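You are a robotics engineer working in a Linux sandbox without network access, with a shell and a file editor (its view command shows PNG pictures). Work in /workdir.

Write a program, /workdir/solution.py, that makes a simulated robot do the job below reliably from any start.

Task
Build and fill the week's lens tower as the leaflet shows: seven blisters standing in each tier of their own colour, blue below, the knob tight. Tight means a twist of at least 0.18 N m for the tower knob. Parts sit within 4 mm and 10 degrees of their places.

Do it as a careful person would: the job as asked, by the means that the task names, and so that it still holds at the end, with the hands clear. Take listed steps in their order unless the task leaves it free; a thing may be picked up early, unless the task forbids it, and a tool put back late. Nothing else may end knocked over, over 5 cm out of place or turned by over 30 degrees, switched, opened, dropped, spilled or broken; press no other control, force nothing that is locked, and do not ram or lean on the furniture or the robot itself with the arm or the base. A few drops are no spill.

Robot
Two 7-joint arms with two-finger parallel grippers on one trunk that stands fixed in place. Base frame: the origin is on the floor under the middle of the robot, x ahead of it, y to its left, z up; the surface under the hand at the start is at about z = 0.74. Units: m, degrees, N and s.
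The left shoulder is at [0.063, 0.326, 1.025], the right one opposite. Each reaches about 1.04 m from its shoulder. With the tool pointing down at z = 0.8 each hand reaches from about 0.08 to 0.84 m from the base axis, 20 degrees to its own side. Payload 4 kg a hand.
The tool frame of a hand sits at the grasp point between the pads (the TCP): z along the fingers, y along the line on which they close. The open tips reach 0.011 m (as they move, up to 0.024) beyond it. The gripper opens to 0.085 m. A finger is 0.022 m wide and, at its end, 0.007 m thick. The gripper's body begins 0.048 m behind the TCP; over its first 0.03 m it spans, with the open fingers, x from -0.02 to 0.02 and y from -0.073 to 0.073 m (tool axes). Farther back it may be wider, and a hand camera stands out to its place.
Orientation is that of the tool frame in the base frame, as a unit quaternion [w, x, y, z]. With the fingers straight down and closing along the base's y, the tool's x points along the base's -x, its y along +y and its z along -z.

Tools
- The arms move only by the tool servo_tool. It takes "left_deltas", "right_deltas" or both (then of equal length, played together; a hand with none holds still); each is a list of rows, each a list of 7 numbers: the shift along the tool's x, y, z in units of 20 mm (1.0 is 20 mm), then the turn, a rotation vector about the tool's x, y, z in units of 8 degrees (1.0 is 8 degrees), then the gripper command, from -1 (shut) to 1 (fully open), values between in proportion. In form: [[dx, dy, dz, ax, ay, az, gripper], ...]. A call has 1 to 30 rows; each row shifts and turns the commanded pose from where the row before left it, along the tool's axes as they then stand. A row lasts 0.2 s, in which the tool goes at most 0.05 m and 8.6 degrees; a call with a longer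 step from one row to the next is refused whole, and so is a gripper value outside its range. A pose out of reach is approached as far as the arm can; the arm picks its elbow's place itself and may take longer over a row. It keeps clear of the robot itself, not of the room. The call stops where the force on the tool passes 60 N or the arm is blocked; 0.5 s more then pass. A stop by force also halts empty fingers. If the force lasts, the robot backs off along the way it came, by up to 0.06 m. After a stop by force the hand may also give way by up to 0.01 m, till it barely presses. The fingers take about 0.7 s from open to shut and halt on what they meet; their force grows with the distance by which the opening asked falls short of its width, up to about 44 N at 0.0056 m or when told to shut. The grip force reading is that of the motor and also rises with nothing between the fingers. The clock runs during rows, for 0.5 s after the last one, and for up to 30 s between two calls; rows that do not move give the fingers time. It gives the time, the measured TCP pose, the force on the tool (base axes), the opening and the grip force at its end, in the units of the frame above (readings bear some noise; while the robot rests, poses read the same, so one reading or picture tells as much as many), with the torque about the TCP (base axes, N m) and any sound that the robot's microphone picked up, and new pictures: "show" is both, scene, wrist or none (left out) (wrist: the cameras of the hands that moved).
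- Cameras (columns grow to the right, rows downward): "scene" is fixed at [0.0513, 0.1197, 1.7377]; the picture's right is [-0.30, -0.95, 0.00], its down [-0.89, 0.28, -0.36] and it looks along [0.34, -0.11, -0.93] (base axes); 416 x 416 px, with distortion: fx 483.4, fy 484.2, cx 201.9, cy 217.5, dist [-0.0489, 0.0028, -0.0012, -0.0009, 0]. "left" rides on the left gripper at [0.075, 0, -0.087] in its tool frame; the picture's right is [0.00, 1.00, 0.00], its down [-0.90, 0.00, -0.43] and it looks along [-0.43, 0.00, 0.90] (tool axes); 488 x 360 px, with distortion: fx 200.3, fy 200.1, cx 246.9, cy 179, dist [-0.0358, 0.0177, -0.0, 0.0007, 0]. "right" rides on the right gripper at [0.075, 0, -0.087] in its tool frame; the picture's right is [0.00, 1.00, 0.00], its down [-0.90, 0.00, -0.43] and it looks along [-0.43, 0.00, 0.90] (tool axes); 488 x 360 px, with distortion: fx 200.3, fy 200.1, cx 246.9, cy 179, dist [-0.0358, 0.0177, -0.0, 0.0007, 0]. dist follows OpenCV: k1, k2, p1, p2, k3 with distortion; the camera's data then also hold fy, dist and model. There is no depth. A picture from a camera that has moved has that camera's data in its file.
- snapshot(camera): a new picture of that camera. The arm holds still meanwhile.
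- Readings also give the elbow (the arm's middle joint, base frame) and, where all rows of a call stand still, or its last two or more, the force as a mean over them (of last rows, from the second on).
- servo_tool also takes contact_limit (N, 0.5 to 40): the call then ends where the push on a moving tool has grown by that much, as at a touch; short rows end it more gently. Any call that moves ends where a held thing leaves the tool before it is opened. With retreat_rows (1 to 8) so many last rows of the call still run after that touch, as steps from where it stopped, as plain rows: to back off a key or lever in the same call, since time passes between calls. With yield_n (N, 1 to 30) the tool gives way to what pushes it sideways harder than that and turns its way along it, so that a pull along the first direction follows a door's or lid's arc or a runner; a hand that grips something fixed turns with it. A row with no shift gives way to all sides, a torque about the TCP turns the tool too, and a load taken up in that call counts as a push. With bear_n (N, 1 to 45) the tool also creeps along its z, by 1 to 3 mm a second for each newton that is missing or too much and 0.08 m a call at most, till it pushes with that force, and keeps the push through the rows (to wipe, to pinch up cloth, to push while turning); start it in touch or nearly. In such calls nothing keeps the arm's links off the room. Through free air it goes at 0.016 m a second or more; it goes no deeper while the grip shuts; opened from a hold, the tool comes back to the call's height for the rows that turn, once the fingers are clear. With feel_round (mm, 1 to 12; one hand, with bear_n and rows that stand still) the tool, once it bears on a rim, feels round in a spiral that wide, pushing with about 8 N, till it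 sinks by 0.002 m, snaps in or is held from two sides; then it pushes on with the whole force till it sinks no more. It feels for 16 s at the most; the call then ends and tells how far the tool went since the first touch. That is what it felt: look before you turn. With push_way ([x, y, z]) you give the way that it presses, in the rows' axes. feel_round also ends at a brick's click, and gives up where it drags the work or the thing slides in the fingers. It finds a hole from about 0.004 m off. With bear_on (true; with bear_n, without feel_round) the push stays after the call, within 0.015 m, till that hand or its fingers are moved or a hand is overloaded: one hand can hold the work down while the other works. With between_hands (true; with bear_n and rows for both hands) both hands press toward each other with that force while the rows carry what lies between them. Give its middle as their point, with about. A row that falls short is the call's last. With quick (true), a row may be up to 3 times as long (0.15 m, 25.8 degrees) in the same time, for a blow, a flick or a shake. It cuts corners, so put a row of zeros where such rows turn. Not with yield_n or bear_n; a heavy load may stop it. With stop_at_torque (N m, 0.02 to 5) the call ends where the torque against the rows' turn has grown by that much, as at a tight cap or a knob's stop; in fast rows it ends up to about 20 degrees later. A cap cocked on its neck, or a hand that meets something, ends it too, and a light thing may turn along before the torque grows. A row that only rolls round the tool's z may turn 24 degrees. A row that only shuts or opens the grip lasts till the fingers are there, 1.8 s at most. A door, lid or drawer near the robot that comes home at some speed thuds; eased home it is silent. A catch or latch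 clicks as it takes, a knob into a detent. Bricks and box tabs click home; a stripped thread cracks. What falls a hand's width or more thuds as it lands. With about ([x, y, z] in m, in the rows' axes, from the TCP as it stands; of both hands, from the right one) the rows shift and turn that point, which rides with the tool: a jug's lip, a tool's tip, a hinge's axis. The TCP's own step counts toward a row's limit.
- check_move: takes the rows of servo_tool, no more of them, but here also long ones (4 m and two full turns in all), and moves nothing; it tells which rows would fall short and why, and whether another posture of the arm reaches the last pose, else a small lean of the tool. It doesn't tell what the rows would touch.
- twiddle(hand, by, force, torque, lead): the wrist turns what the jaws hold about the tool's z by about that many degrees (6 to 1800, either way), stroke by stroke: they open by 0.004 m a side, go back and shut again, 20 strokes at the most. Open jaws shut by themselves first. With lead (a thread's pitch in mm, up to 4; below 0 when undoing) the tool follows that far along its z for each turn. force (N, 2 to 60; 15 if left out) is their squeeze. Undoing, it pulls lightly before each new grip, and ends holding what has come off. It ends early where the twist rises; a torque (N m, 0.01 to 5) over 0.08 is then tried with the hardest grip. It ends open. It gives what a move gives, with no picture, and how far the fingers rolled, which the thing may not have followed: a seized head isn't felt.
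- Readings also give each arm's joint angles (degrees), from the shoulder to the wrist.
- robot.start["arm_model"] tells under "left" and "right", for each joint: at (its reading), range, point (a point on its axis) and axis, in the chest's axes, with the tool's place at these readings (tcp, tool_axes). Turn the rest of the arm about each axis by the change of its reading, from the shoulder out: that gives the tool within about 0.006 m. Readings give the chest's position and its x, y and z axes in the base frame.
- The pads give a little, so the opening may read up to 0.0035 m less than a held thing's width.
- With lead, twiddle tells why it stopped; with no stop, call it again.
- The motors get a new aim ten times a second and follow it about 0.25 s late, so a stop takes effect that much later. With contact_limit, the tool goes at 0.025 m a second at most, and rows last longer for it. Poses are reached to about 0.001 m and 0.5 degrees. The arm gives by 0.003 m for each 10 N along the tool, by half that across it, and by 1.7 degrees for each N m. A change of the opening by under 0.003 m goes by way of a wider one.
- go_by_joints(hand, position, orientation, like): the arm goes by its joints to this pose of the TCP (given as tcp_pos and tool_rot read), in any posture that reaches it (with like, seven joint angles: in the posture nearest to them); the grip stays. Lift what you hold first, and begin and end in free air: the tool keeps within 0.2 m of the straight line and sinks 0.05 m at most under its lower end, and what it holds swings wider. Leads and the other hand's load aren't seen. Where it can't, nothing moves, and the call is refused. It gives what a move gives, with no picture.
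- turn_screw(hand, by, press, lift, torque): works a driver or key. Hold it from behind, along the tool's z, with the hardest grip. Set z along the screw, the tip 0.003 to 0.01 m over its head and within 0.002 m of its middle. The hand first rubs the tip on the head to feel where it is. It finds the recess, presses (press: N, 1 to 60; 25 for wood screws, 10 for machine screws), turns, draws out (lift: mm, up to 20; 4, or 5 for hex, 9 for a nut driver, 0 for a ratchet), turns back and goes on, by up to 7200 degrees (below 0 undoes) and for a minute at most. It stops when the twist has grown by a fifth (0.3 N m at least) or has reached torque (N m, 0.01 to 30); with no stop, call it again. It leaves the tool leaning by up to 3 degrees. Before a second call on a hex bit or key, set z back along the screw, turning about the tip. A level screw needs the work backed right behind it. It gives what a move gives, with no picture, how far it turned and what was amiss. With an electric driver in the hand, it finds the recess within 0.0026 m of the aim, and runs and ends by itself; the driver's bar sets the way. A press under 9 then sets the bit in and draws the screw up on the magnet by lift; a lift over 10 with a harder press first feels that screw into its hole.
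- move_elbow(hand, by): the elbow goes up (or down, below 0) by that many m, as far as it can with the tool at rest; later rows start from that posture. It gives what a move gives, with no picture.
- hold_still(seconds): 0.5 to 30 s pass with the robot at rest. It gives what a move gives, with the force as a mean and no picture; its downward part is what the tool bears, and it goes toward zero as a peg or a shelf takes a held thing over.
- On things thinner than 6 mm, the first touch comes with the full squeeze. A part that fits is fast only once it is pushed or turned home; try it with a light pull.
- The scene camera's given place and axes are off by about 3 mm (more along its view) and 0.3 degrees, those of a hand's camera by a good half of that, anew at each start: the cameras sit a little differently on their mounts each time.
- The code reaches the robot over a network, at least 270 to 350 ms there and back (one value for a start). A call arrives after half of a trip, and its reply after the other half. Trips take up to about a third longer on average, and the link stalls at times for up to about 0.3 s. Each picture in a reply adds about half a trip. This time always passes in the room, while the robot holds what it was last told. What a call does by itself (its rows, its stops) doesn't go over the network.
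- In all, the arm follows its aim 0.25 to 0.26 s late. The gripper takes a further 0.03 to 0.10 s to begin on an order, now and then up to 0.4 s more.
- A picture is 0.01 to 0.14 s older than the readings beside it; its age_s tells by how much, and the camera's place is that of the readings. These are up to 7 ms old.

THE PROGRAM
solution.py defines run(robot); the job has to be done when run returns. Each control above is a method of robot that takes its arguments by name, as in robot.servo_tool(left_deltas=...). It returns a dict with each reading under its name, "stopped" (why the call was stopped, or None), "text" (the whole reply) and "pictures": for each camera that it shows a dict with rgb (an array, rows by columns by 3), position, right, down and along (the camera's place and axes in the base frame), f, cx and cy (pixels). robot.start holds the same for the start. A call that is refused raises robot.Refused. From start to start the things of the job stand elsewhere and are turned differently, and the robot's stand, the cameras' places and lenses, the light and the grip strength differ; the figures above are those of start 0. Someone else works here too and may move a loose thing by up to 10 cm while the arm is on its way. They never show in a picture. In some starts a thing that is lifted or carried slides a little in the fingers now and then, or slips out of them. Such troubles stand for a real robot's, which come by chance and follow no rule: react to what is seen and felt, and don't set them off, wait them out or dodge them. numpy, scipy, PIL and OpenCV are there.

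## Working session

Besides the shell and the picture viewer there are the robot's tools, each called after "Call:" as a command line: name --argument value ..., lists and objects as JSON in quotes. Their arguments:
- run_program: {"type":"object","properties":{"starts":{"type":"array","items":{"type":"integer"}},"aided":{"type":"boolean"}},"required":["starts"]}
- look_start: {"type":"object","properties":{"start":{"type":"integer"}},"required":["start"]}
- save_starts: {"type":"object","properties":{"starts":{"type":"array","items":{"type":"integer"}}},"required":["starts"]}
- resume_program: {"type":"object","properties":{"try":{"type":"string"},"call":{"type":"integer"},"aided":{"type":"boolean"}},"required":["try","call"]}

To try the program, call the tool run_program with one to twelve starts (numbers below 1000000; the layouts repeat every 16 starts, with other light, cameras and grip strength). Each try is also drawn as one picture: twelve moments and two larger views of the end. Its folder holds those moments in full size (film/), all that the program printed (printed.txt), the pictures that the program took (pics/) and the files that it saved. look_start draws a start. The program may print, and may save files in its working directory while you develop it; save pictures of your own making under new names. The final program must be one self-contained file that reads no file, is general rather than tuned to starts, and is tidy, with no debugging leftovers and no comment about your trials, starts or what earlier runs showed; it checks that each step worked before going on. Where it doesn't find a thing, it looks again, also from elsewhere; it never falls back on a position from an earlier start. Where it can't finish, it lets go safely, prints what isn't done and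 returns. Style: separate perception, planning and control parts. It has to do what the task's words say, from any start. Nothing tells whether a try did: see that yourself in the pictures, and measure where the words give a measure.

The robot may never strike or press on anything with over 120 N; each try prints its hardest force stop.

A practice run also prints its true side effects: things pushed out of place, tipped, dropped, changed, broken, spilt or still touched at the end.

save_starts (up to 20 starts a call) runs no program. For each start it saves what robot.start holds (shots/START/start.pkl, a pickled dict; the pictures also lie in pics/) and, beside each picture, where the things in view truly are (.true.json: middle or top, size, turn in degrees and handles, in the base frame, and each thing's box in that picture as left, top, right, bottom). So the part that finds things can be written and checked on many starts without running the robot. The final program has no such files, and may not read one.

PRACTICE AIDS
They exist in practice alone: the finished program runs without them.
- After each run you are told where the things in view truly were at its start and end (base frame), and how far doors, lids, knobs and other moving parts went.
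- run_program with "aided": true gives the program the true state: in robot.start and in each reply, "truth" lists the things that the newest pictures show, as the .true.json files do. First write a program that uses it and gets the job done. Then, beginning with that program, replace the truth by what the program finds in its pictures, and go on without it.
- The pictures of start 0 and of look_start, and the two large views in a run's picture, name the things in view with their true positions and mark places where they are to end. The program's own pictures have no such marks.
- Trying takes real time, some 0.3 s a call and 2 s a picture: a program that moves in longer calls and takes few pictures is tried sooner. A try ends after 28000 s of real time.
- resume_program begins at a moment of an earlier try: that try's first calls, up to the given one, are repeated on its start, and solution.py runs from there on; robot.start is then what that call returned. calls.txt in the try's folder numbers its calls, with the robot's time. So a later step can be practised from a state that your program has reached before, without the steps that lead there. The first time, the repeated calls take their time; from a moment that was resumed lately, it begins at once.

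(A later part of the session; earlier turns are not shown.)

```bash
cd /workdir; wc -l src/*; cat src/g_job.py
```

```text
   185 src/a_geometry.py
   274 src/b_views.py
   261 src/c_shapes.py
   217 src/d_search.py
   249 src/d_stray.py
   291 src/e_planning.py
   228 src/f_control.py
   629 src/g_job.py
  2334 total


# ======================================================================================
# The job: looking
# ======================================================================================

MOST_SEARCHES = 70
SEARCH_PLACES = [np.array([x, y, MAT_TOP]) for x in (0.33, 0.52, 0.68) for y in (-0.38, -0.14, 0.14, 0.38)]


class Scout:
    """Moves the cameras about, and keeps the scene up to date with what they show."""

    def __init__(self, arms, scene):
        self.arms, self.scene, self.searches = arms, scene, 0

    def arm_at(self, position):
        return self.arms.make_way_for(self.arms.ranked(position)[0])

    def take_stock(self):
        scene, views = self.scene, []
        for arm in self.arms.both:
            arm.go_home()
            for x in (0.30, 0.50):
                self.arms.travel(arm, [look_pose((x, arm.side * 0.2, 1.12), 0, 0)])
                views.append(arm.look())
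            self.arms.travel(arm, [arm.rest_pose()])
        scene.stack += self.round_parts('foot', FOOT, 'dark', 1, views)
        leaflet = find_leaflet(views, scene.foot.pose)
        if leaflet is not None:
            scene.fixtures.append(Part('leaflet', LEAFLET, 'white', leaflet))
        for colour in ('purple', 'blue'):
            scene.loose += self.round_parts(colour + ' tier', TIER, colour, 1, views)
        for tier in list(scene.loose):
            arm = self.arm_at(place(tier.pose))
            views += self.calibrate(arm, tier, [view for view in views if view.mount is arm.mount])
            self.count_blisters(arm, tier, [view for view in views if view.mount is arm.mount])
        for kind in (('lid', LID, 'white', 1), ('spacer', SPACER, 'white', 2), ('knob', KNOB, 'dark', 1)):
            scene.loose += self.round_parts(*kind, views)
        scene.mat_points = [corner for part in scene.parts() for corner in part.solids()[0].corners()
                            if part.shape is not LEAFLET and tilt(part.pose) < 1 and part.pose[2, 3] > MAT_TOP - MM]
        for part in scene.parts(): note('stock', part.name, brief(part.pose)) if part.shape not in (RACK, BLISTER) else None  #D

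    def round_parts(self, name, shape, colour, count, views):
        """Finds parts in the views, and looks from elsewhere for those that they do not show."""
        places, parts, latest = sorted(SEARCH_PLACES, key=lambda spot: -abs(spot[1])), [], views
        while True:
            frames = find_round(shape, colour, latest, self.scene.parts() + parts, count - len(parts))
            parts += [Part(name, shape, colour, frame) for frame in frames]
            if len(parts) == count:
                return parts
            if not places:
                raise Trouble(f'no {name} is in sight')
            spot = places.pop(0)
            latest = [self.arms.look_at(self.arm_at(spot), spot, 0.33)]
            views += latest

    def count_blisters(self, arm, tier, views):
        """Notes the blisters of a tier's colour; those not in sight are left to be sought later."""
        name, racks = tier.colour + ' blister', place(tier.pose) - (0.15, 0, 0)
        for offset in ((0, 0, 0), (0.04, 0.05, 0), (-0.04, -0.05, 0), None):
            frames = find_blisters(tier.colour, views, self.scene.parts())
            if frames:
                racks = np.mean([place(frame) for frame in frames], 0)
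            if len(frames) == DAYS or offset is None:
                break
            views.append(self.arms.look_at(arm, racks + offset, 0.23))
        self.scene.fixtures += [Part('rack', RACK, 'wood', frame) for frame in frames]
        for number in range(DAYS):
            part = Part(name, BLISTER, tier.colour, frames[number] if number < len(frames) else pose(racks))
            part.located = number < len(frames)
            self.scene.loose.append(part)

    def calibrate(self, arm, tier, overview=()):
        """Learns how the camera sits from views of a tier from all round; gives those views."""
        built_in, foot, views = tier in self.scene.stack, self.scene.foot, []
        arm.asked_opening = WIDE_OPEN
        for yaw, distance, lean in [(30, 0.27, 0), (110, 0.19, 0), (200, 0.27, -12), (290, 0.19, 0)] * 3:
            deck, yaws = place(tier.pose) + UP * TIER.deck, arm.side * (yaw + np.array([0, -20, 20]))
            self.arms.travel(arm, self.arms.view_poses(arm, deck, distance, 12, yaws, (lean, lean + 15))[:8])
            view, solids = arm.look(), FOOT.masks(foot.pose) if built_in else foot.solids()
            guess = search_shape(TIER, [tier.pose], [view], 6 * MM, solids=solids)[0][1]
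            if fit_shape(TIER, guess, [view], (4 * MM, 4 * MM, 3 * MM, 2, 2, 3), solids).share < 0.6:
                views = []
                self.find_tower(arm) if built_in else self.find_again(tier)
                self.arms.make_way_for(arm)
                continue
            views.append(view)
            if len(views) == 4:
                # The foot stands on the mat, and so tells whether a loose tier does too.
                if not built_in and fit_mount(FOOT, foot.pose, [*overview, *views]) is not None:
                    tier.pose = fit_resting(TIER, tier.pose, views, solids).pose
                frame = fit_mount(TIER, tier.pose, views, solids)
                note('mount', arm.name, arm.mount.error[:3] * 1e3, np.degrees(arm.mount.error[3:]), frame is not None and brief(frame))  #D
                if frame is not None:
                    if built_in:
                        self.note_tower(tier, frame)
                    tier.pose = tier.pose if built_in else frame
                    return views
                views = []
        raise Trouble(f'the views of the {tier.name} do not agree')

    def tower_mark(self):
        """The topmost wide part of the tower."""
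        return [part for part in self.scene.stack if part.shape in (FOOT, TIER, LID)][-1]

    def note_tower(self, mark, frame):
        self.scene.move_tower(frame)
        mark.pose = upright(place(mark.pose), heading(frame))

    def fit_tower(self, arm, view, mark, span=6 * MM):
        """Fits a wide part of the tower within `span` of where it was."""
        solids = self.scene.solids(without=mark) + FOOT.masks(self.scene.foot.pose) * (mark.shape is TIER)
        if arm.load:
            solids += arm.load.shape.solids(view.tool @ arm.hold)
        shape, open_slots = mark.appearance(), mark.shape is TIER and len(mark.filled) < DAYS
        yaws = [0] if not open_slots else (0, -3, 3) if span < 0.01 else range(-24, 25, 6)
        guess = search_shape(shape, [mark.pose @ turn('z', yaw) for yaw in yaws], [view], span, 1.5 * MM, solids)[0][1]
        doubt = (4 * MM, 4 * MM, 1e-5, 1e-3, 1e-3, 2 if open_slots else 1e-3)
        fit = fit_shape(shape, guess, [view], doubt, solids, (4, 2, 1.5))
        note('tower', mark.name, 'share %.2f n %d' % (fit.share, fit.count), 'moved', (place(fit.pose) - place(mark.pose))[:2] * 1e3, '%.1f' % wrap(heading(fit.pose) - heading(mark.pose)), 'load' * bool(arm.load))  #D
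        return fit

    def measure_tower(self, arm, view):
        """Measures the tower near where it was, and tells whether the view shows it there."""
        mark = self.tower_mark()
        fit = self.fit_tower(arm, view, mark)
        if fit.share < 0.62 or fit.count < 30:
            return False
        self.note_tower(mark, fit.pose)
        return True

    def tower_moved(self, arm, view):
        """Whether a view past the part in the hand shows that the foot has left its place."""
        fit = self.fit_tower(arm, view, self.scene.foot)
        return fit.count > 12 and (fit.share < 0.5 or apart(fit.pose, self.scene.foot.pose) > 4.5 * MM)

    def find_tower(self, arm):
        """Looks down on the tower, and follows it if it was moved."""
        mark, foot = self.tower_mark(), self.scene.foot
        for extra in (0, 0.06, 0.13):
            view = self.arms.look_at(arm, mark.middle(), 3.8 * mark.shape.radius + extra, 3)
            earlier = mark.pose
            if not self.measure_tower(arm, view):
                self.note_tower(mark, self.fit_tower(arm, view, mark, 0.11).pose)
                if not self.measure_tower(arm, view):
                    self.note_tower(mark, earlier)
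                    continue
            if mark is foot:
                foot.pose = foot.pose @ turn('z', foot_heading([view], foot.pose))
            elif apart(mark.pose, earlier) > 0.01:
                foot.pose = foot.pose @ turn('z', heading(mark.pose) - heading(earlier))
            return
        raise Trouble('the tower is out of sight')

    def find_again(self, part):
        """Seeks a part that is not where it should be: round its last place first, then all over."""
        part.located, last, views = False, part.middle(), []
        places = [last, last, *sorted(SEARCH_PLACES, key=lambda spot: np.linalg.norm(spot - last))]
        for _ in range(len(places)):
            spot, self.searches = places.pop(0), self.searches + 1
            if self.searches > MOST_SEARCHES:
                break
            on_tower = np.hypot(*(spot - place(self.scene.foot.pose))[:2]) < TIER.radius
            spot = np.r_[spot[:2], min(spot[2], self.scene.next_seat()[2, 3]) if on_tower else MAT_TOP + 0.015]
            views = self.arms.look_around(self.arm_at(spot), spot, views)
            found = self.identify(part, views, spot) if len(views) > 1 else None
            note('find again', part.name, spot * 1e3, len(views), found and (brief(found[0]), found[1]))  #D
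            if found:
                part.pose, part.resting = found
                if np.hypot(*(part.middle() - spot)[:2]) < (0.12 if part.resting else 0.06):
                    part.located = True
                    return
                places.insert(0, part.middle())
        raise Trouble(f'the {part.name} is nowhere to be seen')

    def identify(self, part, views, spot):
        return find_lost(part.shape, part.colour, views, self.scene.parts(without=part), spot)


# ======================================================================================
# The job: picking up and putting down
# ======================================================================================

class Handler:
    """Takes parts up, wherever and however they lie, and brings them into a grip that serves."""

    def __init__(self, arms, scene, scout):
        self.arms, self.scene, self.scout = arms, scene, scout

    def fetch(self, arm, part, grips):
        """Takes a part in a grip of rank 0; one that lies badly is put down better on the way."""
        for _ in range(8):
            just_seen = not (part.located and part.resting)
            if just_seen:
                self.scout.find_again(part)
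            options = {helper: self.rank_grips(helper, part, grips) for helper in self.arms.both}
            helper = min(options, key=lambda other: min([cost for cost, _ in options[other]], default=99)
                         + 2.5 * (other is not arm))
            if not options[helper]:
                raise Trouble(f'there is no room to grip the {part.name}')
            self.arms.make_way_for(helper)
            if self.pick_up(helper, part, [grip for _, grip in options[helper][:8]], just_seen):
                if helper is arm and arm.grip.rank == 0:
                    return
                self.put_down(helper, grips, arm)
        raise Trouble(f'the {part.name} could not be picked up')

    def rank_grips(self, arm, part, grips):
        """The grips for which there is room, with their costs, the cheapest first."""
        solids = [*self.scene.solids(without=part), floor_under(part)]
        options = []
        for grip in grips:
            tool = part.pose @ grip.pose
            if tool[2, 2] < -0.35 and (abs(tool[2, 1]) < 0.8 or grip.tips):
                room = grip.room(part.pose, solids)
                cost = arm.effort(tool) * (1 if grip.rank else 0.7) + 1.2 * grip.rank + abs(tool[2, 1])
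                if room > 1.5 * MM:
                    options.append((cost + min(grip.lean(), 90) / 60 + 3 * soft(room, 8 * MM, 0), grip))
        return sorted(options, key=lambda option: option[0])

    def pick_up(self, arm, part, grips, just_seen):
        """Tries the first of the grips that is in reach, and tells whether the part is held."""
        views = []
        if part.resting and part.shape is not BLISTER:
            views.append(self.arms.look_at(arm, place(part.pose) + UP * part.shape.height))
        arm.asked_opening = grips[0].opening
        above = 0.04 if part.shape is BLISTER else 0.05
        grip = grips[self.arms.travel(arm, [pose(grip.retreat(part.pose) * above) @ part.pose @ grip.pose for grip in grips],
                                      [part.pose @ grip.pose for grip in grips])]
        frame = self.refit(part, [*views, arm.look()]) if part.resting else None
        if frame is None and not just_seen:
            part.located = False
            return False
        spin = pose()
        if frame is not None:
            spun, part.pose = wrap(heading(frame) - heading(part.pose)), frame
            if part.shape is not BLISTER:
                spin = turn('z', -spun)
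            elif abs(spun) > 30:
                return False
        target, out = part.pose @ spin @ grip.pose, grip.retreat(part.pose @ spin)
        note('grip', part.name, arm.name, 'rank', grip.rank, 'w %.0f lean %.0f' % (grip.width * 1e3, grip.lean()), brief(target))  #D
        arm.asked_opening = grip.opening
        arm.move(pose(out * (above - 5 * MM)) @ target)
        if arm.move(target, 4 * MM if part.resting else 2.5 * MM, contact_limit=4):
            note('touched', (place(arm.tool) - place(target)) * 1e3, arm.force)  #D
            if np.linalg.norm(place(arm.tool) - place(target)) > 4 * MM:
                return self.back_off(arm, part, out)
            arm.move(pose(out * 1.5 * MM) @ arm.tool)
        else:
            arm.settle(target, 0.7 * MM)
        arm.set_opening(0)
        error = place(inverse(arm.tool) @ target)
        note('closed %.1f' % (arm.opening * 1e3), arm.force, error * 1e3)  #D
        if not max(grip.width - 4.5 * MM, grip.width / 2) < arm.opening < grip.width + (12 if grip.tips else 2.5) * MM:
            arm.set_opening(grip.opening)
            return self.back_off(arm, part, out)
        arm.load, arm.grip, arm.hold = part, grip, shift(error[0], 0, error[2]) @ inverse(spin @ grip.held)
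        part.located = False
        self.lift(arm)
        return True

    def refit(self, part, views):
        if part.shape is BLISTER:
            return refit_blister(part.pose, views[-1])
        found = recognise_at(part.shape, place(part.pose), views, self.scene.solids(without=part))
        return found[1].pose if found and min(found[1].shares) > 0.45 else None
< truncated lines 279-355 >
...lf.scout.take_stock),
                ('the blue tier', lambda: self.stack_up('blue tier')),
                ('the blue blisters', self.fill_tier),
                ('the first spacer', lambda: self.stack_up('spacer')),
                ('the purple tier', lambda: self.stack_up('purple tier')),
                ('the purple blisters', self.fill_tier),
                ('the second spacer', lambda: self.stack_up('spacer')),
                ('the lid', lambda: self.stack_up('lid')),
                ('the knob', self.fit_knob)]

    # ---- the parts on the post ----

    def stack_up(self, name):
        part = min(self.scene.named(name), key=lambda part: min(apart(arm.tool, part.pose) for arm in self.arms.both))
        self.scene.add_to_stack(part, self.bring_to_post(part))

    def bring_to_post(self, part):
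        """Puts a round part on the post, and gives its pose as it is seen there."""
        scene = self.scene
        grips = round_grips(part.shape, scene.next_seat(), scene.foot.solids())
        for attempt in range(6):
            arm = self.arms.ranked(place(part.pose))[attempt == 4]
            try:
                if part.located and part.resting:
                    self.scout.find_tower(self.arms.make_way_for(arm))
                self.handler.fetch(arm, part, grips)
                self.thread(arm)
            except Trouble as trouble:
                print(trouble)
                self.handler.free_hands(grips)
            if not part.located and apart(part.pose, scene.foot.pose) < 0.03:
                frame = self.seen_on_post(self.arms.make_way_for(arm), part)
                if frame is not None:
                    return frame
        raise Trouble(f'the {part.name} is not on the post')

    def thread(self, arm):
        """Lowers the part in the hand down the post, and lets go."""
        scene, shape = self.scene, arm.load.shape
        start = scene.foot.pose[2, 3] + FOOT.stud_top - scene.next_seat()[2, 3]
        # A spacer is let go just before the fingers reach the blisters; the knob stays on its thread.
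        end = {SPACER: 4.5 * MM, KNOB: 7 * MM}.get(shape, 0)

        def seat(spin, height, aside=(0, 0)):
            return shift(*aside, height) @ scene.next_seat() @ turn('z', spin) @ inverse(arm.hold)

        solids, points = scene.solids(), hand_points(arm.opening)
        spins = sorted(np.arange(0, 360, DAY_ANGLE if shape is TIER else 15),
                       key=lambda spin: arm.effort(seat(spin, end)) + strain(seat(spin, start), arm.side)
                       + 10 * soft(clearance([seat(spin, end)], points, solids), 4 * MM, -10 * MM))[:10]
        spin = spins[self.arms.travel(arm, [seat(spin, start + 0.022) for spin in spins],
                                      [seat(spin, end) for spin in spins], (place(scene.foot.pose), 0.1))]
        view = arm.look()
        self.measure_hold(arm, view)
        if self.scout.tower_moved(arm, view):
            raise Trouble('the tower is not where it was')
        arm.settle(seat(spin, start + 0.012), 0.7 * MM)
        aside, twist, taper = np.zeros(2), 0, start - (FOOT.stud_top - FOOT.post_top) - 3 * MM
        for number, step in enumerate(FEELING_STEPS[2:] * 2):
            arm.move(seat(spin + twist, end - (shape is not SPACER) * 2 * MM, aside), 3 * MM, contact_limit=6)
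            offset = place(arm.tool) - place(seat(spin + twist, 0))
            note('lower', arm.load.name, offset * 1e3, 'F', arm.force, twist)  #D
            if offset[2] < end + {LID: 5 * MM, KNOB: 2 * MM}.get(shape, 7 * MM):
                arm.let_go(0.01)
                arm.rise(seat(spin, start + 0.035 - shape.height)[2, 3])
                return
            # On the post, the hand goes on from where the post pushes it; on its top, it feels round.
            aside = offset[:2] + arm.force[:2] * 0.3 * MM if offset[2] < taper else np.array(step) * 2 * MM
            twist = (0, 0, 4, -4)[number % 4] * (shape is TIER and offset[2] > taper - 0.012)
            arm.rise(arm.tool[2, 3] + 3 * MM * (offset[2] >= taper))
            arm.move(seat(spin + twist, offset[2] + 3 * MM, aside))
        raise Trouble(f'the {arm.load.name} does not go down the post')

    def measure_hold(self, arm, view):
        """Measures how the part sits in the hand; a small one is corrected only if it has slid."""
        shape, expected = arm.load.shape, view.tool @ arm.hold
        doubt = (2 * MM, 2 * MM, 1.5 * MM, 3, 3, 5 if shape is TIER else 1e-3)
        fits = [fit_shape(shape, shift(z=-slide) @ expected, [view], doubt) for slide in (0, 4 * MM, 8 * MM)]
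        fit = max(fits, key=lambda fit: fit.share + 0.1 * (fit is fits[0]))
        change = step_of(inverse(expected) @ fit.pose)
        note('hold', arm.load.name, np.round([f.share for f in fits], 2), change[:3] * 1e3, np.degrees(change[3:]))  #D
        if fit.share > 0.6 and (shape in (TIER, LID) or np.linalg.norm(change[:3]) > 2.5 * MM):
            arm.hold = inverse(view.tool) @ fit.pose

    def seen_on_post(self, arm, part):
        """The pose of a part that is seen, aslant, to sit on top of the stack; or None."""
        scene, shape = self.scene, part.appearance()
        highest = {KNOB: 11 * MM, SPACER: 6 * MM}.get(part.shape, 4 * MM)
        arm.asked_opening = WIDE_OPEN
        for distance, lean in ((0.17, 20), (0.22, 28), (0.19, 10)):
            view = self.arms.look_at(arm, place(scene.next_seat()) + UP * shape.height, distance, 12, (lean, lean + 10))
            if shape.radius < 0.03:
                self.scout.measure_tower(arm, view)
            seat = scene.next_seat()
            solids = [] if shape is KNOB else [*scene.solids(), *FOOT.masks(scene.foot.pose)]
            fit = fit_on_post(shape, shift(z=(highest - 4 * MM) / 2) @ seat, view, solids)
            rise = fit.pose[2, 3] - seat[2, 3]
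            note('on post', part.name, 'share %.2f n %d' % (fit.share, fit.count), (place(fit.pose) - place(seat)) * 1e3, '%.1f' % wrap(heading(fit.pose) - heading(seat), DAY_ANGLE))  #D
            if fit.share > 0.5 and -5 * MM < rise < highest:
                return upright((*fit.pose[:2, 3], seat[2, 3] + rise * (shape is KNOB)), heading(fit.pose))
        return None

    # ---- the blisters ----

    def fill_tier(self):
        scene, tier = self.scene, self.scene.stack[-1]
        lowest_tier = len(scene.stack) == 2
        if lowest_tier:
            for arm in sorted(self.arms.both, key=lambda arm: -apart(arm.tool, tier.pose)):
                self.scout.calibrate(self.arms.make_way_for(arm), tier)
        grips = blister_grips(8 if lowest_tier else 0)
        arm, failures = None, 0
        while len(tier.filled) < DAYS:
            day, part = len(tier.filled), scene.named(tier.colour + ' blister')[0]
            try:
                arm = arm or self.look_into_slot(tier, day, part, grips[0])[0]
                self.handler.fetch(arm, part, grips)
                self.insert(arm, tier, day)
            except Trouble as trouble:
                print(trouble)
                self.handler.free_hands(grips)
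                if not isinstance(trouble, Slipped):
                    scene.loose.append(scene.loose.pop(scene.loose.index(part)))
            arm = None
            if not part.located and apart(part.pose, tier.pose @ TIER.seat(day)) < 0.03:
                arm = self.confirm_blister(tier, day, part, grips[0])
            failures += arm is None
            if failures > 12:
                raise Trouble(f'{DAYS - len(tier.filled)} {tier.colour} blisters are not in the tier')

    def look_into_slot(self, tier, day, part, grip):
        """Measures the tower from over a slot, with an arm that can fill it; gives arm and view."""
        def seat(height):
            return shift(z=height) @ tier.pose @ TIER.seat(day) @ grip.pose

        for arm in self.arms.ranked(place(part.pose), [seat(0.03)]):
            self.arms.make_way_for(arm).asked_opening = 0.04
            try:
                for sure in (False, True):
                    self.arms.travel(arm, [seat(SLOT_DEPTH + 0.045)], [seat(0)])
                    view = arm.look()
                    if self.scout.measure_tower(arm, view) or sure:
                        return arm, view
                    self.scout.find_tower(arm)
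            except Trouble as trouble:
                print(trouble)
        raise Trouble(f'a slot of the {tier.name} is out of reach')

    def confirm_blister(self, tier, day, part, grip):
        """Looks for a blister in its slot from over the next one; if it is there, gives the arm."""
        following = next((other for other in self.scene.named(part.name) if other is not part), None)
        tier.filled.append(day)
        arm, view = self.look_into_slot(tier, day + 1, following or tier, grip)
        contrasts = [label_contrast(view, tier.pose @ TIER.seat(other), tier.colour) for other in (day, day + 1)]
        note('label', day, np.round(contrasts, 2).tolist())  #D
        if contrasts[0] < 0.45:
            tier.filled.pop()
            return None
        self.scene.loose.remove(part)
        return arm

    def insert(self, arm, tier, day):
        """Brings the blister in the hand in from the side, feels it into its slot and lets go."""
        def seat(height, aside=(0, 0)):
            return tier.pose @ TIER.seat(day) @ shift(*aside, height) @ inverse(arm.hold)

        hover, deck = SLOT_DEPTH + 0.016, SLOT_DEPTH
        for sure in (False, True):
            if sure:
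                self.scout.find_tower(arm)
            beside, above = seat(hover + 2 * MM, (0.055, 0)), seat(hover + 0.035)
            waits = [above] if strain(beside, arm.side) > strain(above, arm.side) + 1.5 else [beside, above]
            self.arms.travel(arm, waits, [seat(0)] * 2, (place(tier.pose), 0.095))
            if sure or not self.scout.tower_moved(arm, arm.look()):
                break
        arm.move(seat(hover), 0.015)
        for step in FEELING_STEPS:
            aside = np.array(step) * 0.9 * MM
            if not arm.move(seat(deck + 2 * MM, aside), 2.5 * MM, contact_limit=2.5):
                arm.settle(seat(deck + 2 * MM, aside), 0.4 * MM)
            stopped = arm.move(seat(0.5 * MM, aside), 1.5 * MM, contact_limit=3)
            height = arm.tool[2, 3] - seat(0)[2, 3]
            note('insert', day, bool(stopped), place(inverse(tier.pose @ TIER.seat(day)) @ arm.tool @ arm.hold) * 1e3, 'F', arm.force)  #D
            if height < SLOT_DEPTH - 3 * MM:
                break
            deck = max(SLOT_DEPTH, height)
            arm.rise(arm.tool[2, 3] + 3 * MM)
        else:
            raise Trouble(f'the {arm.load.name} does not go into its slot')
        self.square_tier(arm, tier)
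        arm.let_go(0.012)
        arm.rise(arm.tool[2, 3] + 0.025)
        if height > 2.5 * MM:
            self.press_home(arm, tier.pose @ TIER.seat(day) @ arm.grip.pose)

    def square_tier(self, arm, tier):
        """A tier has play on the post. The blister in the hand turns it back to face the day labels."""
        astray = wrap(heading(tier.pose) - heading(self.scene.foot.pose), DAY_ANGLE)
        if 3 < abs(astray) < 10:
            before = inverse(tier.pose) @ arm.tool
            arm.move(tier.pose @ turn('z', -astray) @ before, MM, contact_limit=3)
            was, now = (carry(frame, (0, 0, 0))[:2] @ (1, 1j) for frame in (before, inverse(tier.pose) @ arm.tool))
            tier.pose = tier.pose @ turn('z', 0.8 * np.angle(now / was, deg=True))
            note('square', '%.1f by %.1f' % (astray, np.angle(now / was, deg=True)), arm.force)  #D

    def press_home(self, arm, gripping):
        """Pushes a blister to the floor of its slot with the shut fingers."""
        touching = shift(z=BLISTER.height - BLISTER.rail_height - 4 * MM) @ gripping
        arm.asked_opening = 0
        arm.move(shift(z=0.02) @ touching)
        arm.move(shift(z=-MM) @ touching, 1.5 * MM, contact_limit=4)
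        note('pressed', (place(arm.tool) - place(touching)) * 1e3, arm.force)  #D
        arm.rise(arm.tool[2, 3] + 0.02)

    # ---- the knob ----

    def fit_knob(self):
        knob, = self.scene.named('knob')
        for _ in range(4):
            knob.pose = self.bring_to_post(knob)
            try:
                if self.tighten(knob):
                    return self.scene.add_to_stack(knob, knob.pose)
            except Trouble as trouble:
                print(trouble)
        raise Trouble('the knob is not tight')

    def tighten(self, knob):
        """Screws the knob down. True when the twist is reached with the knob down on the lid."""
        seat = self.scene.next_seat()
        arm = self.arms.make_way_for(min(self.arms.both, key=lambda arm: strain(
            seat @ turn('z', arm.side * 120) @ pinch(0, 0, 0), arm.side)))
        grip = pinch(2 * KNOB.radius, 4 * MM, 0)
        for _ in range(4):
            arm.asked_opening = 2 * KNOB.radius + 0.014
            tools = sorted((upright(place(knob.pose), yaw) @ grip for yaw in range(0, 360, 30)), key=arm.effort)
            self.arms.travel(arm, [shift(z=0.04) @ tool for tool in tools], tools)
            fit = fit_on_post(KNOB, knob.pose, arm.look(), [])
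            note('knob', '%.2f' % fit.share, brief(fit.pose))  #D
            centre, height, tight = fit.pose[:2, 3], knob.pose[2, 3], False
            for _ in range(6):
                target = upright((*centre, height), heading(arm.tool)) @ grip
                if arm.move(target, 4 * MM, contact_limit=4):
                    break
                arm.settle(target, 0.5 * MM)
                rolled, tight = arm.twist(720, TIGHT)
                note('twist', rolled, tight, brief(arm.tool))  #D
                height = max(seat[2, 3], height - KNOB.pitch * rolled / 360)
                if tight and rolled < 30:
                    break
            else:
                tight = False
            arm.rise(arm.tool[2, 3] + 0.05)
            arm.go_home()
            frame = self.seen_on_post(arm, knob)
            if frame is None:
                return False
            knob.pose = frame
            if tight and frame[2, 3] < seat[2, 3] + 3.5 * MM:
                return True
        return False

    def finish(self):
        """Puts down whatever is still held, and takes the hands away."""
        try:
            self.handler.free_hands([])
            for arm in self.arms.both:
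                if apart(arm.tool, arm.rest_pose()) > 0.02:
                    self.arms.travel(arm, [arm.rest_pose()])
        except Trouble as trouble:
            print(trouble)


def run(robot):
    builder = Builder(robot)
    steps = builder.steps()
    try:
        while steps:
            steps[0][1]()
            steps.pop(0)
    except (Trouble, robot.Refused) as trouble:
        print(f'Stopped: {trouble}. Not done: {", ".join(name for name, _ in steps)}.')
    builder.finish()
    if not steps:
        print('The tower is built and filled, and the knob is tight.')
```

```bash
cd /workdir; sed -n 275,360p src/g_job.py; cat src/f_control.py
```

```text
    def lift(self, arm):
        """Raises the part in the hand over the racks, and off the post if it is on it."""
        frame, foot = arm.tool @ arm.hold, self.scene.foot.pose
        lowest = carry(frame, skin_points(arm.load.shape))[:, 2].min()
        on_post = arm.load.shape is not BLISTER and apart(frame, foot) < 0.02
        clear = foot[2, 3] + FOOT.stud_top + 0.02 if on_post else max(RACK_FLOOR + 0.062, min(lowest + 0.03, 0.9))
        arm.rise(arm.tool[2, 3] + clear - lowest, 0.012)

    def put_down(self, arm, grips, next_arm):
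        """Sets the part in the hand on a free spot, as upright as the grip allows, and well turned."""
        part, shape, grip = arm.load, arm.load.shape, arm.grip
        standing = grip.rank < 2
        centred = grip.laid @ shift(z=-shape.height / 2)
        centred = shift(z=MAT_TOP - carry(centred, skin_points(shape))[:, 2].min()) @ centred
        solids, points = [*self.scene.solids(), floor_at(MAT_TOP)], hand_points(grip.opening)
        better = [other for other in grips if other.rank == (0 if standing else 1) and not grip.tips]
        options = []
        for spot, yaw in product(self.scene.free_spots(size_of(shape), place(arm.tool)), range(0, 360, 30)):
            frame = upright((*spot, 0), yaw) @ centred
            tool = frame @ inverse(arm.hold)
            onward = sorted(((strain(frame @ other.pose, next_arm.side), number) for number, other in enumerate(better)
                             if (frame @ other.pose)[2, 2] < -0.6 and abs((frame @ other.pose)[2, 1]) < 0.3))[:3]
            onward = [cost + 3 * soft(better[number].room(frame, solids), 8 * MM, 0) for cost, number in onward]
            repeats = sum(apart(frame, earlier) < 0.06 and (inverse(earlier) @ frame)[:3, :3].trace() > 2.2
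                          for earlier in part.put_down_at)
            if clearance([tool], points[points[:, 2] < 0], solids) > 6 * MM:
                options.append((arm.effort(tool) + min(onward, default=0) + 2 * repeats + 1e-3 * len(options), frame))
        frames = [frame for _, frame in sorted(options, key=lambda option: option[0])[:12]]
        tools = [frame @ inverse(arm.hold) for frame in frames]
        number = self.arms.travel(arm, [shift(z=0.03) @ tool for tool in tools], tools)
        arm.move(shift(z=0.015) @ tools[number])
        stopped = arm.move(shift(z=-(12 if grip.tips else 3) * MM) @ tools[number], 1.5 * MM, contact_limit=2.5)
        note('put down', part.name, standing, brief(frames[number]), bool(stopped), (place(arm.tool) - place(tools[number])) * 1e3, arm.force)  #D
        arm.let_go(grip.opening - grip.width)
        part.pose, part.located, part.resting = frames[number], True, standing
        part.put_down_at.append(part.pose)
        arm.move(pose(grip.retreat(part.pose) * 0.05) @ arm.tool, 0.012)

    def free_hands(self, grips):
        """After a step went wrong: puts down what a hand still holds, and raises the hands."""
        for arm in self.arms.both:
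            try:
                if arm.load:
                    self.lift(arm)
                    self.put_down(arm, grips, arm)
            except Slipped:
                pass
            if not arm.load:
                arm.rise(min(arm.tool[2, 3] + 0.04, 1.0))


# ======================================================================================
# The job: building
# ======================================================================================

TIGHT = 0.26
SLOT_DEPTH = TIER.deck - TIER.slot_floor
FEELING_STEPS = [(0, 0), (0, 0), (0, 1), (0, -1), (1, 0), (-1, 0), (1, 1), (-1, -1), (-1, 1), (1, -1)]


class Builder:
    """The leaflet's steps. Each is checked, and done again where it did not work."""

    def __init__(self, robot):
        self.scene = Scene()
        self.arms = Arms(robot, self.scene)
        self.scout = Scout(self.arms, self.scene)
        self.handler = Handler(self.arms, self.scene, self.scout)

    def steps(self):
        return [('finding the parts', self.scout.take_stock),
                ('the blue tier', lambda: self.stack_up('blue tier')),
                ('the blue blisters', self.fill_tier),
                ('the first spacer', lambda: self.stack_up('spacer')),
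                ('the purple tier', lambda: self.stack_up('purple tier')),
                ('the purple blisters', self.fill_tier),
                ('the second spacer', lambda: self.stack_up('spacer')),
                ('the lid', lambda: self.stack_up('lid')),
                ('the knob', self.fit_knob)]

    # ---- the parts on the post ----

    def stack_up(self, name):
        part = min(self.scene.named(name), key=lambda part: min(apart(arm.tool, part.pose) for arm in self.arms.both))
        self.scene.add_to_stack(part, self.bring_to_post(part))


# ======================================================================================
# Control
# ======================================================================================

WIDE_OPEN = 0.085
SLIP_NOTICE = 4  # rows that pass before the robot reports a lost part
HOME_JOINTS = {'left': [-20, 20, -45, 95, 15, 75, 150], 'right': [-35, 20, -65, 95, 20, 78, 147]}


class Trouble(Exception):
    """A step did not work; the message says what was seen or felt."""


class Slipped(Trouble):
    """The part in the hand has left it."""


class Arm:
    """One arm with its gripper and its camera."""

    def __init__(self, robot, name):
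        self.robot, self.name, self.side = robot, name, 1 if name == 'left' else -1
        self.mount, self.asked_opening, self.yaw = Mount(), WIDE_OPEN, 0.0
        self.load, self.grip, self.hold, self.offset = None, None, None, np.zeros(3)
        self.read(robot.start)

    def call(self, control, **arguments):
        try:
            return getattr(self.robot, control)(**arguments)
        except self.robot.Refused as refusal:
            raise Trouble(f'{control} was refused: {refusal}') from None

    def read(self, reply):
        w, x, y, z = reply[self.name + '_tool_rot']
        self.tool = pose(reply[self.name + '_tcp_pos'] + self.offset, Rotation.from_quat([x, y, z, w]).as_matrix())
        self.yaw += wrap(heading(self.tool) - self.yaw)
        self.opening = reply[self.name + '_opening']
        self.force = np.array(reply[self.name + '_ft_force'])
        self.joints = np.array(reply[self.name + '_joint angles'])
        return reply

    def look(self):
        """Takes a picture. The camera's place tells the hand's better than the readings do."""
        view = View(self.call('snapshot', camera=self.name)['pictures'][self.name], self.opening, self.mount)
        self.offset += (place(view.tool) - place(self.tool)) / 2
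        self.tool = view.tool
        return view

    def points(self):
        """Points on the hand and on what it holds, in the tool's frame."""
        points = hand_points(self.opening if self.load else self.asked_opening)
        return np.vstack([points, carry(self.hold, skin_points(self.load.shape))]) if self.load else points

    def rows(self, tools):
        grip = float(np.clip(2 * self.asked_opening / WIDE_OPEN - 1, -1, 1))
        steps = [step_of(inverse(a) @ b) for a, b in zip([self.tool, *tools], tools)]
        return [[*map(float, step[:3] / 0.02), *map(float, np.degrees(step[3:]) / 8), grip] for step in steps]

    def follow(self, tools, **options):
        """Runs through poses that are a row apart. Gives the reason of a stop, or None."""
        rows = self.rows(tools)
        for first in range(0, len(rows), 30):
            yaw = self.yaw + sum(wrap(heading(b) - heading(a))
                                 for a, b in zip([self.tool, *tools[first:]], tools[first:first + 30]))
            track = [self.tool, *tools[first:first + 30]]
            reply = self.call('servo_tool', **{self.name + '_deltas': rows[first:first + 30]}, **options)
            self.yaw = (self.yaw + yaw) / 2 if reply['stopped'] else yaw
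            self.read(reply)
            if self.load and (self.opening < self.grip.width / 2 or 'left the tool' in (reply['stopped'] or '')):
                reached = np.argmin([np.linalg.norm(place(tool) - place(self.tool)) for tool in track])
                part = self.unload(track[max(reached - SLIP_NOTICE, 0)])
                raise Slipped(f'the {part.name} slipped out of the {self.name} hand')
            if reply['stopped']:
                return reply['stopped']
        return None

    def move(self, target, step=0.03, **options):
        """A straight move with little turning."""
        yaw = self.yaw + wrap(heading(target) - self.yaw)
        return self.follow(between(self.tool, self.yaw, target, yaw, step), **options)

    def rise(self, height, step=0.03):
        if height > self.tool[2, 3]:
            self.move(at_height(self.tool, height), step)

    def settle(self, target, within, tries=4):
        """Corrects the pose until it is level within `within` of the target."""
        for _ in range(tries):
            if apart(self.tool, target) < within and abs(self.tool[2, 3] - target[2, 3]) < within + MM:
                break
            if np.linalg.norm(self.force) > 5:
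                break
            self.move(target)

    def routes(self, target, solids, avoid=None):
        """Yields the clear ways to a pose, the best first."""
        for yaw, circle_to_avoid in product(wound_yaws(target, self.side, self.yaw), [avoid, None][not avoid:]):
            route = plan_route(self.tool, self.yaw, target, yaw, self.points(), solids,
                               0.03 if self.load else 0.045, circle_to_avoid)
            if route:
                yield route

    def effort(self, tool):
        return strain(tool, self.side) + abs(wound_yaws(tool, self.side, self.yaw)[0] - self.yaw) / 400

    def can_follow(self, tools):
        picks = np.unique(np.linspace(0, len(tools) - 1, min(len(tools), 30)).round().astype(int))
        try:
            reply = self.call('check_move', **{self.name + '_deltas': self.rows([tools[i] for i in picks])})
        except Trouble:
            return False
        return 'every row is in reach' in reply['text']

    def drive(self, route):
        stopped = self.follow(route)
        miss = step_of(inverse(route[-1]) @ self.tool)
        if stopped or np.linalg.norm(miss[:3]) > 0.012 or np.linalg.norm(miss[3:]) > np.radians(4):
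            raise Trouble(f'the {self.name} arm did not arrive ({stopped or "out of reach"})')

    def set_opening(self, opening):
        self.asked_opening = opening
        self.follow([self.tool])

    def unload(self, tool):
        """Notes that the part left the hand at that pose, and gives the part."""
        part, self.load = self.load, None
        part.pose = tool @ self.hold
        return part

    def let_go(self, spare):
        part = self.unload(self.tool)
        self.set_opening(self.grip.width + spare)
        return part

    def twist(self, degrees, torque):
        """Turns the knob between the fingers; gives how far, and whether the torque was reached."""
        reply = self.read(self.call('twiddle', hand=self.name, by=degrees, force=15, torque=torque,
                                    lead=KNOB.pitch / MM))
        self.asked_opening = self.opening
        return abs(reply.get('fingers rolled', 0)), 'rose to the torque' in (reply['stopped'] or '')

    def go_home(self):
        """Goes to the arm's own side, elbow up, with the last joint unwound, if there is a way."""
        self.rise(1.03)
        for x, y, z in ((0.42, 0.27, 1.07), (0.5, 0.22, 1.14), (0.42, 0.36, 1.12)):
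            try:
                self.read(self.call('go_by_joints', hand=self.name, position=[x, self.side * y, z],
                                    orientation=[0, 0, 1, 0], like=HOME_JOINTS[self.name]))
            except Trouble:
                continue
            self.yaw = heading(self.tool)
            return

    def wrist_is_flipped(self):
        return self.joints[5] < 0

    def rest_pose(self):
        return shift(0.36, self.side * 0.46, 1.06) @ attitude(self.side * 75)


class Arms:
    """Both arms. One works at a time, and its ways keep clear of what the scene holds."""

    def __init__(self, robot, scene):
        self.scene, self.both = scene, [Arm(robot, 'left'), Arm(robot, 'right')]

    def ranked(self, position, poses=()):
        """The arm on that side of the tower first, unless the poses are much easier for the other."""
        side = np.sign(position[1] - (self.scene.foot.pose[1, 3] if self.scene.stack else 0))
        return sorted(self.both, key=lambda arm: (arm.side != side) + sum(strain(tool, arm.side) for tool in poses))

    def make_way_for(self, arm):
        for other in self.both:
            if other is not arm and apart(other.tool, other.rest_pose()) > 0.02:
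                self.travel(other, [other.rest_pose()])
        return arm

    def travel(self, arm, targets, then=None, avoid=None):
        """Goes to the first of the targets from which the arm can go on, and gives its number."""
        solids = [*self.scene.solids(), floor_at(TABLE_TOP)]
        for fresh_posture in (not arm.load and arm.wrist_is_flipped(), True):
            if fresh_posture and targets:
                arm.go_home()
            for number, target in enumerate(targets):
                for route in arm.routes(target, solids, avoid):
                    if arm.can_follow(route + ([then[number]] if then else [])):
                        arm.drive(route)
                        return number
                note('no way', arm.name, number, brief(target))  #D
        raise Trouble(f'the {arm.name} arm finds no way')

    def view_poses(self, arm, position, distance, slant, yaws, leans):
        """Poses that show a place, the easiest and clearest first."""
        solids, points = self.scene.solids(), arm.points()
        tools, costs = [], []
        for extra, lean, yaw in product((0, 0.04, 0.09), leans, yaws):
            tool = look_pose(position, distance + extra, yaw, lean, slant)
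            eye = place(tool @ CAMERA_SEAT)
            sight = np.linspace(position + unit(eye - position) * 0.05, eye, 20)
            if clearance([tool], points, solids) > 0.018:
                tools.append(tool)
                costs.append(arm.effort(tool) + 12 * extra + abs(lean - leans[0]) / 50
                             + 1.5 * (clearance([pose()], sight, solids) < 0.01))
        return [tools[i] for i in np.argsort(costs)]

    def look_at(self, arm, position, distance=0.27, slant=8.0, leans=(0, 15)):
        """A picture of a place, from `slant` plus one of the leans off the vertical."""
        self.travel(arm, self.view_poses(arm, position, distance, slant, range(0, 360, 30), leans)[:8])
        return arm.look()

    def look_around(self, arm, position, earlier=()):
        """Up to three pictures of a place, from sides that are neither alike nor opposite."""
        arm.asked_opening, views = WIDE_OPEN, []

        def differs(yaw, others, by, period):
            return all(abs(wrap(yaw - heading(view.tool), period)) > by for view in others)

        for _ in range(3):
            yaws = [yaw for yaw in range(0, 360, 15) if differs(yaw, views, 50, 360) and differs(yaw, views, 35, 180)]
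            best = [yaw for yaw in yaws if differs(yaw, views, 95, 360) and differs(yaw, earlier, 25, 360)]
            try:
                self.travel(arm, [tool for choice in (best, yaws)
                                  for tool in self.view_poses(arm, position, 0.21, 14, choice, (15, 0))[:4]])
            except Trouble:
                break
            views.append(arm.look())
        return views
```

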